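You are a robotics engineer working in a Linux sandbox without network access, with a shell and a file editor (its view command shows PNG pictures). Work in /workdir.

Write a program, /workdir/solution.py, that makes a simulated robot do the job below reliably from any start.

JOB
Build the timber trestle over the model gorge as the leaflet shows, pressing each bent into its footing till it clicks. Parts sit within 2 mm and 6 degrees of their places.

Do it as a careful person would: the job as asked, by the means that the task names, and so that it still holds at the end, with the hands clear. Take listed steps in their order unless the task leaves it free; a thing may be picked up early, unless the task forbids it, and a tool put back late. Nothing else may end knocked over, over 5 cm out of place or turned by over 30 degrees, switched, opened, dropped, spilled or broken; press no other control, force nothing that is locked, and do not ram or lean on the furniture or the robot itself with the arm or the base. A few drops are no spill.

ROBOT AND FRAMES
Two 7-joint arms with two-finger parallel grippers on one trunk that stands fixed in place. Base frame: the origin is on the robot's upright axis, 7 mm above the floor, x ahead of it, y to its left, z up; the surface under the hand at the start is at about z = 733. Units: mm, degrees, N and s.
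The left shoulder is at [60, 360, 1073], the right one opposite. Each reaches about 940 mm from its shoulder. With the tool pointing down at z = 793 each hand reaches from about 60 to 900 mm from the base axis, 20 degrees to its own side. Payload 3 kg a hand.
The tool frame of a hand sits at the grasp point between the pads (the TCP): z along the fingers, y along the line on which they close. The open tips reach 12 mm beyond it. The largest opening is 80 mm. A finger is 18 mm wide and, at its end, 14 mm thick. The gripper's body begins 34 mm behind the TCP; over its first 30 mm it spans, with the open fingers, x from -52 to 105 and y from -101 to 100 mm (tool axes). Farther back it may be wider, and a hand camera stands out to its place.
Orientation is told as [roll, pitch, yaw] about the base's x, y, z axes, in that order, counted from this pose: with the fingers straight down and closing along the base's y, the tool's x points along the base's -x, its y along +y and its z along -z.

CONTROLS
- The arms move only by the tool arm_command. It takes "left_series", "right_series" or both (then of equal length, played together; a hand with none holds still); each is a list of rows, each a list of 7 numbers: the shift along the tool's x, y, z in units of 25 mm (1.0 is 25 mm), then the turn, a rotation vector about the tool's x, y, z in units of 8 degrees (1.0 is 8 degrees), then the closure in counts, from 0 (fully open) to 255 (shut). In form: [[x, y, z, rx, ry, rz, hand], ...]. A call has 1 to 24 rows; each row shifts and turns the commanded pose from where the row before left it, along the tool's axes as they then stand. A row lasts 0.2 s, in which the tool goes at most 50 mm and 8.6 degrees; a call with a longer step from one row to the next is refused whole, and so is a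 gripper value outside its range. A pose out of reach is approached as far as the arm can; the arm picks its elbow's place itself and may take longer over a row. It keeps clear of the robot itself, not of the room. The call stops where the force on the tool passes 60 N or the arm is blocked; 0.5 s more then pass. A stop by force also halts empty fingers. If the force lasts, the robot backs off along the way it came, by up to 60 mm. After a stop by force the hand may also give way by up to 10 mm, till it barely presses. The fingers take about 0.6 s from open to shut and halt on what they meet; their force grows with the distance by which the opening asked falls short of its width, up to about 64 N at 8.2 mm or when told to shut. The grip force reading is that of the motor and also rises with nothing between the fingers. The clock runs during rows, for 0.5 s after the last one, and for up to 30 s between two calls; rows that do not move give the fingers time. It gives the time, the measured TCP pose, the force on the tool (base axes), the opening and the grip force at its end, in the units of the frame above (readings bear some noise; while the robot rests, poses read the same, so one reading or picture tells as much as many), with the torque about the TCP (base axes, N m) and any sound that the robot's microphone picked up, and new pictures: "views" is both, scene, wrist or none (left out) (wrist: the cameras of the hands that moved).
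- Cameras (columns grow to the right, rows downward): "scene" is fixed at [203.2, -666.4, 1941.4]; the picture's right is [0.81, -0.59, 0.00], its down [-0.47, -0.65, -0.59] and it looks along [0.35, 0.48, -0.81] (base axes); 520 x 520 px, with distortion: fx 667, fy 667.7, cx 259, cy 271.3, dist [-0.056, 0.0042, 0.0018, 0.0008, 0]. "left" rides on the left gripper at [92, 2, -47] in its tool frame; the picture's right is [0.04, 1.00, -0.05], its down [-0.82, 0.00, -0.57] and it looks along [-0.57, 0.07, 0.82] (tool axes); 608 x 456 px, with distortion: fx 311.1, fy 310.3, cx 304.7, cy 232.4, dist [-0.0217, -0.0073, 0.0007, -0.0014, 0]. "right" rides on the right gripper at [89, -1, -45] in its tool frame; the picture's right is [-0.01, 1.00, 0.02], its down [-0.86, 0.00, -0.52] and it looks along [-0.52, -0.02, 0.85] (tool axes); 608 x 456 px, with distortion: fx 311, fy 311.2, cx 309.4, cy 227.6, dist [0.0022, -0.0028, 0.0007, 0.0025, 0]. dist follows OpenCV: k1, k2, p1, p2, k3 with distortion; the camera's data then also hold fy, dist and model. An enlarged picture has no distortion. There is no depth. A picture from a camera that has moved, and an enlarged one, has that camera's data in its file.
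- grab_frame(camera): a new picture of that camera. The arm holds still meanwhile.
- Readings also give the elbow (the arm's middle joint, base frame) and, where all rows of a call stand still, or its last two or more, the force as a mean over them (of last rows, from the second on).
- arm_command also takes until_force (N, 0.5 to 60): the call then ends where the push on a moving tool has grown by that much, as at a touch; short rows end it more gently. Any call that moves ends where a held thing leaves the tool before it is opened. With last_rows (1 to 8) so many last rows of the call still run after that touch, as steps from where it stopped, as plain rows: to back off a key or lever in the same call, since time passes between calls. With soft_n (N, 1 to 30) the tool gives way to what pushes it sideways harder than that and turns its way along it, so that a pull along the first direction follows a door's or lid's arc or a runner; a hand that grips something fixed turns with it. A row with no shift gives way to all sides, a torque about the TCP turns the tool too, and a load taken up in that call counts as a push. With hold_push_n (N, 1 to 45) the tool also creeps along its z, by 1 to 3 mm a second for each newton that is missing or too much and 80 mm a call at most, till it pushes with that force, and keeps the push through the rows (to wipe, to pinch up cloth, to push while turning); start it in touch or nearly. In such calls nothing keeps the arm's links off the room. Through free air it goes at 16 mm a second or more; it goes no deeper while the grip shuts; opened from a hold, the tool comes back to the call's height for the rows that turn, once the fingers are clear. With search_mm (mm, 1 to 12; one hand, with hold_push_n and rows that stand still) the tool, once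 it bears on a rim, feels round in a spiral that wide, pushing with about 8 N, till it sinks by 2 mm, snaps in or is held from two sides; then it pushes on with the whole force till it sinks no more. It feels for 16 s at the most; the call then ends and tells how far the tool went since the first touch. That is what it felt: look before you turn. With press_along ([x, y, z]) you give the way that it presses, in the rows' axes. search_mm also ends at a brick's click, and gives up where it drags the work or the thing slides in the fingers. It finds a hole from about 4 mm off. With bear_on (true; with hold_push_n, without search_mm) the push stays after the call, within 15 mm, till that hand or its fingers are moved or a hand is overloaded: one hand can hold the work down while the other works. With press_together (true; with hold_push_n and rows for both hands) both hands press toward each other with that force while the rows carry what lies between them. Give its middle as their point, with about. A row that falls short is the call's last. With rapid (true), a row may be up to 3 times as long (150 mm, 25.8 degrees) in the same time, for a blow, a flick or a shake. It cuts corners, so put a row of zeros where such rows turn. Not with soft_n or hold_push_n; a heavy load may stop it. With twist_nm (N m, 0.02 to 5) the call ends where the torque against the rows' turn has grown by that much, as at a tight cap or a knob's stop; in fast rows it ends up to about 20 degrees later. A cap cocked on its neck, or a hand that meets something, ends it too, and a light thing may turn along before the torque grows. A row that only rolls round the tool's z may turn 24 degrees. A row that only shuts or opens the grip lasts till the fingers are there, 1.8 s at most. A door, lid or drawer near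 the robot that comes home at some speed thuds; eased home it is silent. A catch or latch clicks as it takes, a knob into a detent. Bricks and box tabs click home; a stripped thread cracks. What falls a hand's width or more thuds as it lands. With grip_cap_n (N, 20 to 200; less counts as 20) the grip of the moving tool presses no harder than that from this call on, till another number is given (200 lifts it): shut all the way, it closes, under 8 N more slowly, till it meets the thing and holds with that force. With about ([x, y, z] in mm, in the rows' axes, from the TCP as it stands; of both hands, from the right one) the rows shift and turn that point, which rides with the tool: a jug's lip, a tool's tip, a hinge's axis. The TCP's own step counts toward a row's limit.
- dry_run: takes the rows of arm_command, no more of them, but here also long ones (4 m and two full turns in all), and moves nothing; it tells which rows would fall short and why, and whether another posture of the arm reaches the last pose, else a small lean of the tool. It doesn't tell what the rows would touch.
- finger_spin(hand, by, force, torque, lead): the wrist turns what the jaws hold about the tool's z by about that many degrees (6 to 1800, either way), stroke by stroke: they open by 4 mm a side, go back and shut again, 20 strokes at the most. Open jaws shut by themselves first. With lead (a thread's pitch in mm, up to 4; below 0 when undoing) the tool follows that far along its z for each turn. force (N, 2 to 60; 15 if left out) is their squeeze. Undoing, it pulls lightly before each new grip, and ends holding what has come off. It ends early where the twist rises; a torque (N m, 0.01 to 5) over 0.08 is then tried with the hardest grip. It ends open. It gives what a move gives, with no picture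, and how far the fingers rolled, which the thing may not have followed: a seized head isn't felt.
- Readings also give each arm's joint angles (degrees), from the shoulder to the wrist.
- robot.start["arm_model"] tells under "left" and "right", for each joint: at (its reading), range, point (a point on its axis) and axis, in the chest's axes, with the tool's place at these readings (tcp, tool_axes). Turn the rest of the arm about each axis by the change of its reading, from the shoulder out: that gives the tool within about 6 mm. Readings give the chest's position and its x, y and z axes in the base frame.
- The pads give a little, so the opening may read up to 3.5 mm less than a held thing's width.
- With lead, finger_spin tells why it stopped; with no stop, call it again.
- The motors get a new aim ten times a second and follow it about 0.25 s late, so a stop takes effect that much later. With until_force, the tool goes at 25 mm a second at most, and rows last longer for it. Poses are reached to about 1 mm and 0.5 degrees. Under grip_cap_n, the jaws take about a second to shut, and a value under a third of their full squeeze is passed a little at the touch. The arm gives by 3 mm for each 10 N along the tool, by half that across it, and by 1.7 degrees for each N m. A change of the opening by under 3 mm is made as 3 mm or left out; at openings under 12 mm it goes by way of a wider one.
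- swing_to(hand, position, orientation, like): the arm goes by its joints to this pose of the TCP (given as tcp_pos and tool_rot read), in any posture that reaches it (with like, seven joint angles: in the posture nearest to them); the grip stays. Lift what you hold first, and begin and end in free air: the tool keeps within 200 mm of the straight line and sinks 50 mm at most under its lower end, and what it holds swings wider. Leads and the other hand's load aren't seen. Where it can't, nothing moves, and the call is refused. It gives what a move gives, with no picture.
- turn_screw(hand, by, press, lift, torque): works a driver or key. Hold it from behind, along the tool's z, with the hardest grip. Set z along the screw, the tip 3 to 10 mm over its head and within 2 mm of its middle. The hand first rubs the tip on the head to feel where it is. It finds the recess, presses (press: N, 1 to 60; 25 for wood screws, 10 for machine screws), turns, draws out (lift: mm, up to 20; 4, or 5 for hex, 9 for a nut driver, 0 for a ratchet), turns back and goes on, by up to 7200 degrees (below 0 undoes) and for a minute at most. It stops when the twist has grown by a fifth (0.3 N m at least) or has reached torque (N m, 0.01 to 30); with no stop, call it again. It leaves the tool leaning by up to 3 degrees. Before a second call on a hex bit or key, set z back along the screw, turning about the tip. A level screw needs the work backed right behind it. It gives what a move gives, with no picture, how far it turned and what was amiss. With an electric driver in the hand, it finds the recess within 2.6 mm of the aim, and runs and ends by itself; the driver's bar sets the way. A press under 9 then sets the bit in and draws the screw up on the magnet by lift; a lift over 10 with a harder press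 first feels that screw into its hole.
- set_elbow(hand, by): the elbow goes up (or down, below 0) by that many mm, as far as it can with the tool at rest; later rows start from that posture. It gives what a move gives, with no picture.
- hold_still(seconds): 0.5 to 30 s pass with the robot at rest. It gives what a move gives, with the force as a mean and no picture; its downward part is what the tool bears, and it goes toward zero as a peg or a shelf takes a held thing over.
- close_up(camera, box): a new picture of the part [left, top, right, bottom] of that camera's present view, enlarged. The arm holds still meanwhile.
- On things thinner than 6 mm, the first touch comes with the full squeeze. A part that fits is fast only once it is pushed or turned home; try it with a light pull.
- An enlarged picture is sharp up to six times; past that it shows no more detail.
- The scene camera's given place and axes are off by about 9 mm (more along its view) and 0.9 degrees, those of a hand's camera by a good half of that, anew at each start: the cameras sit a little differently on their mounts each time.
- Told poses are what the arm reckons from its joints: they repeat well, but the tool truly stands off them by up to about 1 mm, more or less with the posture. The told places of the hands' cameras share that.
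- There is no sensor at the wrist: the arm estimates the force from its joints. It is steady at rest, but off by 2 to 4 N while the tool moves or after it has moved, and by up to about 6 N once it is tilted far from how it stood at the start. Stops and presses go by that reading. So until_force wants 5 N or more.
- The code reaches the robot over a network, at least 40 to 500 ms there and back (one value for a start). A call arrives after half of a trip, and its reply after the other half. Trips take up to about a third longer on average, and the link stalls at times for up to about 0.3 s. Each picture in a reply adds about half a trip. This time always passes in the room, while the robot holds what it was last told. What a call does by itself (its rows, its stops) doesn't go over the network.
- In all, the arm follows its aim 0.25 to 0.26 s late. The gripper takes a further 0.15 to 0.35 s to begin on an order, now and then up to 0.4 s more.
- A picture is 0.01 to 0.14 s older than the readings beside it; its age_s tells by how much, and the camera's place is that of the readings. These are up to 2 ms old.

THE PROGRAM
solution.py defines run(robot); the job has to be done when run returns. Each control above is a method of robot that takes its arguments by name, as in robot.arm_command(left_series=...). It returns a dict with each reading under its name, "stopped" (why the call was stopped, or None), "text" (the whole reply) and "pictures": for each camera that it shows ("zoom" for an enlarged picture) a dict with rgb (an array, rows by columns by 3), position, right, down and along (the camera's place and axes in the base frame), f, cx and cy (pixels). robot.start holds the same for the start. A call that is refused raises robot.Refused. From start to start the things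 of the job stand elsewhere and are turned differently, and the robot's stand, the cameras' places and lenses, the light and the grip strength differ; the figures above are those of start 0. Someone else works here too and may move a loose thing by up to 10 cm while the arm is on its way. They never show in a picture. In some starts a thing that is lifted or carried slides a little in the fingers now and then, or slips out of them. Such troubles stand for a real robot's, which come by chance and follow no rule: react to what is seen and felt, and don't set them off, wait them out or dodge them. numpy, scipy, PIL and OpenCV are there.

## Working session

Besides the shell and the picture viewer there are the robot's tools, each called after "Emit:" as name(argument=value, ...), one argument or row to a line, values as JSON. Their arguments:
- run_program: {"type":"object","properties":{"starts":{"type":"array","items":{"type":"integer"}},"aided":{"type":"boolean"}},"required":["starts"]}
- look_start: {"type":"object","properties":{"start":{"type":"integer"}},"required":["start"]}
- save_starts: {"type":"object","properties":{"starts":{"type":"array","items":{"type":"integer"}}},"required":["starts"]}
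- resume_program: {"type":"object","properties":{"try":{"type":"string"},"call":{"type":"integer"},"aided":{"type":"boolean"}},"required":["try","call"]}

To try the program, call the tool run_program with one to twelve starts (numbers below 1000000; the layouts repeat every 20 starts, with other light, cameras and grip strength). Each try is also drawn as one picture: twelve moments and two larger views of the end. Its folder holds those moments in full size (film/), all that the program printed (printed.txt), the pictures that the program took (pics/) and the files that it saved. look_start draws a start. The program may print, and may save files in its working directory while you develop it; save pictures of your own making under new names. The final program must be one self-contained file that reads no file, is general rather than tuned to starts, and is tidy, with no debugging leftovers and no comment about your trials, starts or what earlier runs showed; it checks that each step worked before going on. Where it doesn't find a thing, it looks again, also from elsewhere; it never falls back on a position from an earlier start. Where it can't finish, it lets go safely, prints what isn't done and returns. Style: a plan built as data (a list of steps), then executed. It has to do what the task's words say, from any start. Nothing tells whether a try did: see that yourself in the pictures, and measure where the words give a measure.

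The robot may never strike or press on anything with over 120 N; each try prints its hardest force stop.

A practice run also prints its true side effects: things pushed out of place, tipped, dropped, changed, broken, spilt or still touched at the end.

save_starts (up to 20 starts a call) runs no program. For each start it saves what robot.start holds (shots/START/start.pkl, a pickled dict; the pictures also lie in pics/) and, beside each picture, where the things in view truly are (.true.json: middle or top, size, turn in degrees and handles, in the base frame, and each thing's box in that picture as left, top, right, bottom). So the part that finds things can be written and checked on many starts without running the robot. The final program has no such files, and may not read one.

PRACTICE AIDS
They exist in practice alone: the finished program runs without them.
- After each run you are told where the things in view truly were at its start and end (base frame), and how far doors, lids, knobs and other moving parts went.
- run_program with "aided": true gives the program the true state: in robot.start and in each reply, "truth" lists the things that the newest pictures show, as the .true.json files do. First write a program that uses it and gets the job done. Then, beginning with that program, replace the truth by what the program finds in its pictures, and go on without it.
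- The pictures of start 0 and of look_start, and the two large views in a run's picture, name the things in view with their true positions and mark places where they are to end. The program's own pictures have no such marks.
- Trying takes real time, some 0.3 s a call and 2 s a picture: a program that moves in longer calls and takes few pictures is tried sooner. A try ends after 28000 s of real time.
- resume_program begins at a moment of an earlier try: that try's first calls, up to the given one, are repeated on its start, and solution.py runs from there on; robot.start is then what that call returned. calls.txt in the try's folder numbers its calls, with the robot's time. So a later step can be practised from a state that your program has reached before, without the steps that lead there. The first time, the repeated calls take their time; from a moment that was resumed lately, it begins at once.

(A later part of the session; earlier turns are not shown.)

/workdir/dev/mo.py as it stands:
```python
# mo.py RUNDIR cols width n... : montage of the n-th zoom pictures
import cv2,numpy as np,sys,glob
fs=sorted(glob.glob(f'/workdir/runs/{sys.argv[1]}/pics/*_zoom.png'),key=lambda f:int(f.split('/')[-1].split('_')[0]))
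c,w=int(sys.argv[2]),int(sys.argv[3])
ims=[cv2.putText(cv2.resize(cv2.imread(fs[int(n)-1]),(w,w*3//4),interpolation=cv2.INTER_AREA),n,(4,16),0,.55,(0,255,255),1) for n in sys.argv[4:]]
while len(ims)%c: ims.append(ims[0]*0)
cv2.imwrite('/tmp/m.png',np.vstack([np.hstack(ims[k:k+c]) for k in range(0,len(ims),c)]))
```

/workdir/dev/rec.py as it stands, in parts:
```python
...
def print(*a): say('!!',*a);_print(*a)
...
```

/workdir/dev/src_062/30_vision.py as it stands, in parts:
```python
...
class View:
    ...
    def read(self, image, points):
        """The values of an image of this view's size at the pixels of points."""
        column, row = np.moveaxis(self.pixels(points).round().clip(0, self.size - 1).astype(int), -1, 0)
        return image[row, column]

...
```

View /tmp/m.png

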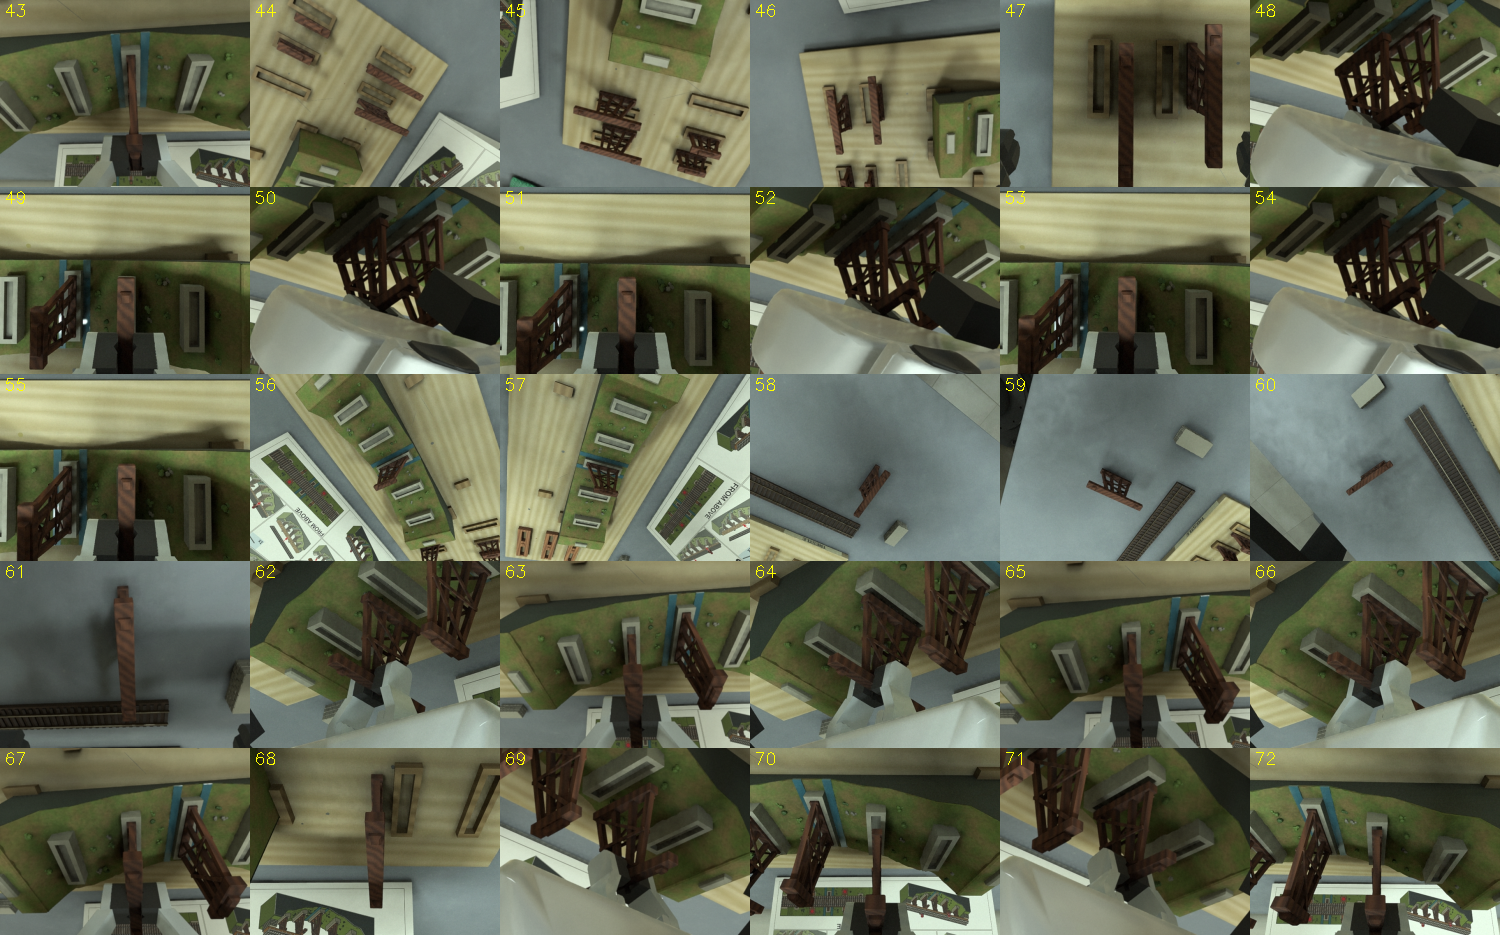

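```bash
cd /workdir; python3 - <<'E'
import numpy as np
# gorge (x,y,z,turn) at the start; then kind,x,y,z,turn at the end
D={150:((751,-106,784,-92),"a 755 31 824 -92;p 724 -56 842 179;a 748 -243 824 88;p 779 -156 842 179;g 751 -106 838 -92;g 748 -205 838 -92;g 754 -7 838 -91;k 751 -106 846 -92;s 754 -7 815 89;m 753 -57 805 89;t 751 -106 799 88;m 750 -155 805 88;s 748 -205 815 89"),
151:((715,16,792,-84),"a 730 -120 831 -84;p 749 -30 849 96;a 700 151 831 96;p 682 61 849 -85;g 715 15 845 -84;g 704 113 845 -84;g 726 -82 845 -84;k 715 16 852 -84;s 705 113 822 96;m 710 64 813 96;t 715 16 806 96;m 721 -33 813 96;s 726 -82 822 96"),
152:((727,108,780,-87),"a 734 -21 817 -86;p 756 64 834 5;a 719 238 817 93;p 697 153 834 -87;g 721 201 831 -87;g 727 108 831 -87;k 726 108 838 -86;s 732 16 809 93;m 729 62 800 94;t 726 109 794 93;m 724 155 800 93;s 721 201 809 94"),
153:((712,-83,789,-88),"a 717 -217 828 92;p 742 -131 845 -177;p 682 -37 845 -87;g 715 -180 842 -88;g 708 13 842 -88;g 712 -83 842 -88;k 711 -83 849 -88;s 708 12 820 93;m 710 -36 810 92;t 712 -84 803 93;m 714 -132 810 92;s 716 -180 820 92"),
154:((738,7,785,-89),"a 735 136 822 91;p 710 52 839 1;a 741 -123 822 90;p 766 -39 839 91;g 736 100 836 -89;g 738 6 836 -89;g 740 -87 836 -89;k 738 6 843 91;s 736 100 814 91;m 737 53 805 91;t 738 6 798 91;m 739 -40 805 91;s 740 -87 814 91"),
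155:((711,-96,785,-88),"a 715 -230 824 92;p 740 -143 842 -88;a 706 39 824 -88;p 681 -48 842 -178;g 710 -96 838 -88;g 707 1 838 -88;g 714 -193 838 -88;k 710 -96 845 -88;s 707 1 816 92;m 712 -144 806 92;t 710 -96 799 92;m 709 -47 806 92;s 714 -192 816 92"),
156:((748,-129,793,-95),"a 737 -266 833 84;p 772 -180 851 -95;a 759 9 833 -95;p 723 -77 851 -95;g 756 -30 848 -95;g 748 -129 848 -95;g 740 -228 848 -95;k 748 -129 855 -95;s 756 -30 824 85;m 752 -79 815 85;t 748 -129 808 85;m 744 -178 815 -95;s 740 -228 824 85"),
157:((682,-63,793,-92),"a 687 72 832 87;p 708 -112 850 87;a 676 -197 832 87;p 656 -13 850 177;g 682 -62 846 -92;g 686 34 846 -92;g 678 -159 846 -92;k 682 -63 853 -92;s 686 34 824 88;m 684 -14 814 87;t 682 -62 807 88;m 680 -111 814 87;s 677 -159 824 88"),
158:((739,-76,780,-88),"a 744 -205 817 -89;p 711 -31 834 92;a 734 52 817 -88;p 768 -121 834 2;g 736 17 831 -88;g 740 -76 831 -88;k 739 -75 838 -88;s 736 16 809 92;m 741 -122 800 92;t 739 -76 794 92;m 738 -30 800 92;s 743 -169 809 92"),
159:((686,-20,784,-92),"a 690 109 821 88;p 712 -68 839 177;a 683 -150 821 -91;p 660 27 839 -2;g 689 73 835 -92;g 686 -20 835 -91;g 683 -113 835 -91;k 686 -19 842 -92;s 689 73 814 88;m 685 -67 804 88;t 686 -20 798 89;m 687 26 804 88;s 684 -113 814 88")}
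N=dict(t=[(0,0,49.75)],m=[(0,y,56.75) for y in(50,-50)],s=[(0,y,66.75) for y in(100,-100)],a=[(0,y,75) for y in(139,-139)],g=[(0,y,90) for y in(100,0,-100)],k=[(0,0,97.15)],p=[(-29,50,93.5),(29,-50,93.5)])
from scipy.optimize import least_squares
for st,(G,t) in D.items():
    P=[(w[0],np.array(w[1:4],float),float(w[4])) for w in map(str.split,t.split(';'))]
    def off(v,k,p):
        a=np.radians(G[3]+90+v[3]);R=np.array([[np.cos(a),-np.sin(a),0],[np.sin(a),np.cos(a),0],[0,0,1]])
        return min((p-(G[:3]+v[:3]+R@(np.subtract(n,(0,0,35.25))*v[4])) for n in N[k]),key=np.linalg.norm)
    v=least_squares(lambda v:np.concatenate([off(v,k,p) for k,p,_ in P if k in 'tms']),[0,0,0,0,.96],bounds=([-1,-1,-.5,-.6,.9],[1,1,.5,.6,1.05])).x
    print(st,'worst mm',round(max(np.linalg.norm(off(v,k,p)) for k,p,_ in P),1),'bent height',round(max(abs(off(v,k,p)[2]) for k,p,_ in P if k in 'tms'),1),'worst deg',max(abs((a-G[3]+45)%90-45) for _,_,a in P))
E
python3 - <<'E'
import glob,re
n=c=0
for f in sorted(glob.glob('/workdir/runs/057_*/log.txt')):
    for blk in re.split(r'STEP ',open(f).read()):
        if blk.startswith('press'): n+=1;c+='CHECK' not in blk
print('057: press steps',n,'ended by a heard click',c)
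E
python3 dev/mo.py 062_start156 6 250 $(seq 43 72)
```

```text
150 worst mm 1.3 bent height 0.7 worst deg 1.0
151 worst mm 0.8 bent height 0.4 worst deg 1.0
152 worst mm 0.9 bent height 0.5 worst deg 2.0
153 worst mm 1.4 bent height 0.4 worst deg 1.0
154 worst mm 0.7 bent height 0.2 worst deg 1.0
155 worst mm 0.8 bent height 0.3 worst deg 0.0
156 worst mm 0.9 bent height 0.5 worst deg 1.0
157 worst mm 0.9 bent height 0.3 worst deg 1.0
158 worst mm 1.4 bent height 0.5 worst deg 1.0
159 worst mm 1.2 bent height 0.4 worst deg 1.0
057: press steps 50 ended by a heard click 50
```

View /tmp/m.png

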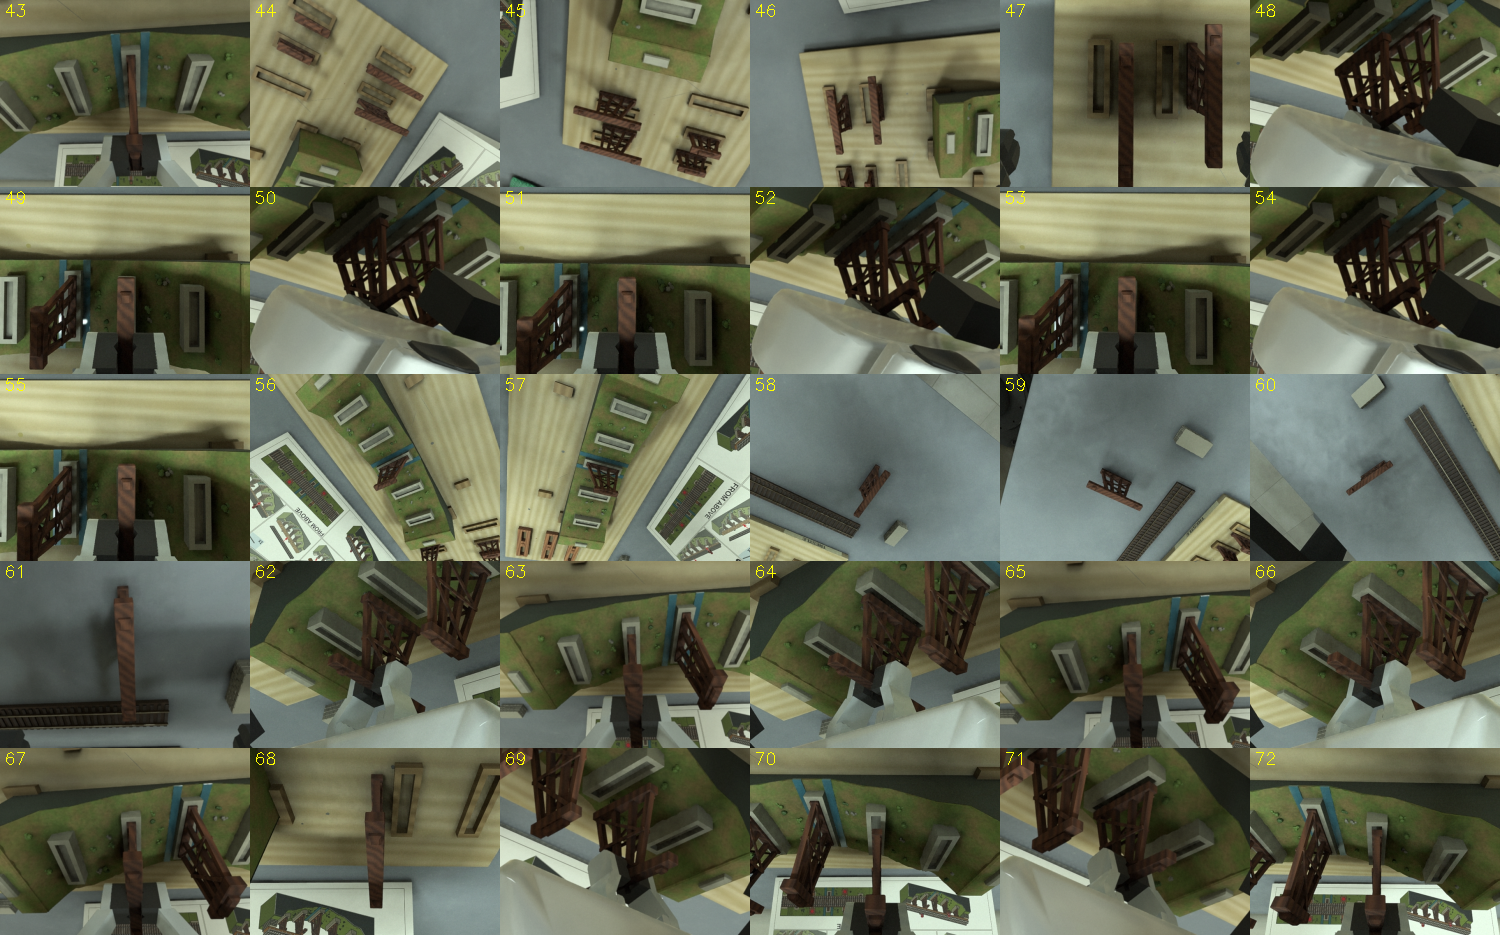

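```bash
cd /workdir && cmp solution.py runs/062_start159/solution.py && echo "solution.py is the tested file"; python3 - <<'E'
import cv2,glob,numpy as np
rows=[]
for s in (146,149):
    fs=sorted(glob.glob(f'/workdir/runs/057_start{s}/pics/*_zoom.png'),key=lambda f:int(f.split('/')[-1].split('_')[0]))
    rows.append(np.hstack([cv2.putText(cv2.resize(cv2.imread(f),(400,300),interpolation=cv2.INTER_AREA),str(s),(4,16),0,.55,(0,255,255),1) for f in fs[-5:-3]]))
cv2.imwrite('/tmp/m.png',np.vstack(rows))
E
```

```text
solution.py is the tested file
```

View /tmp/m.png

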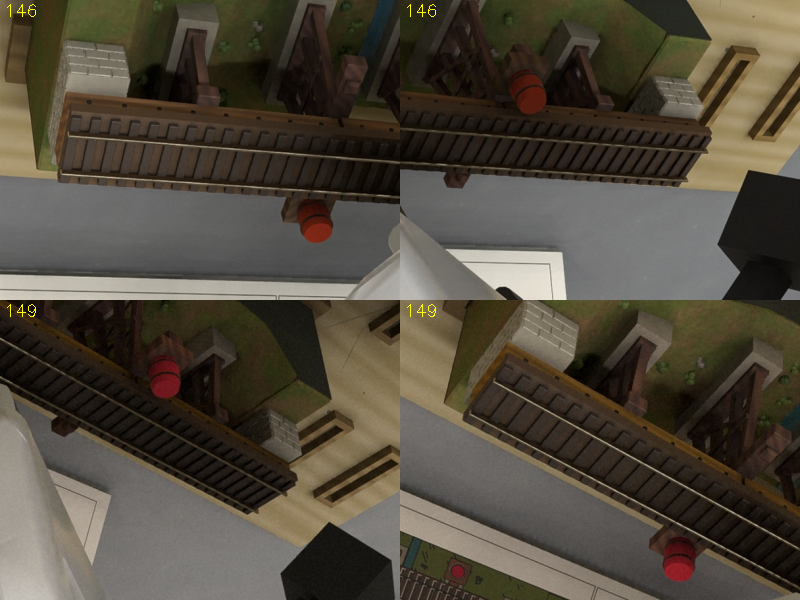

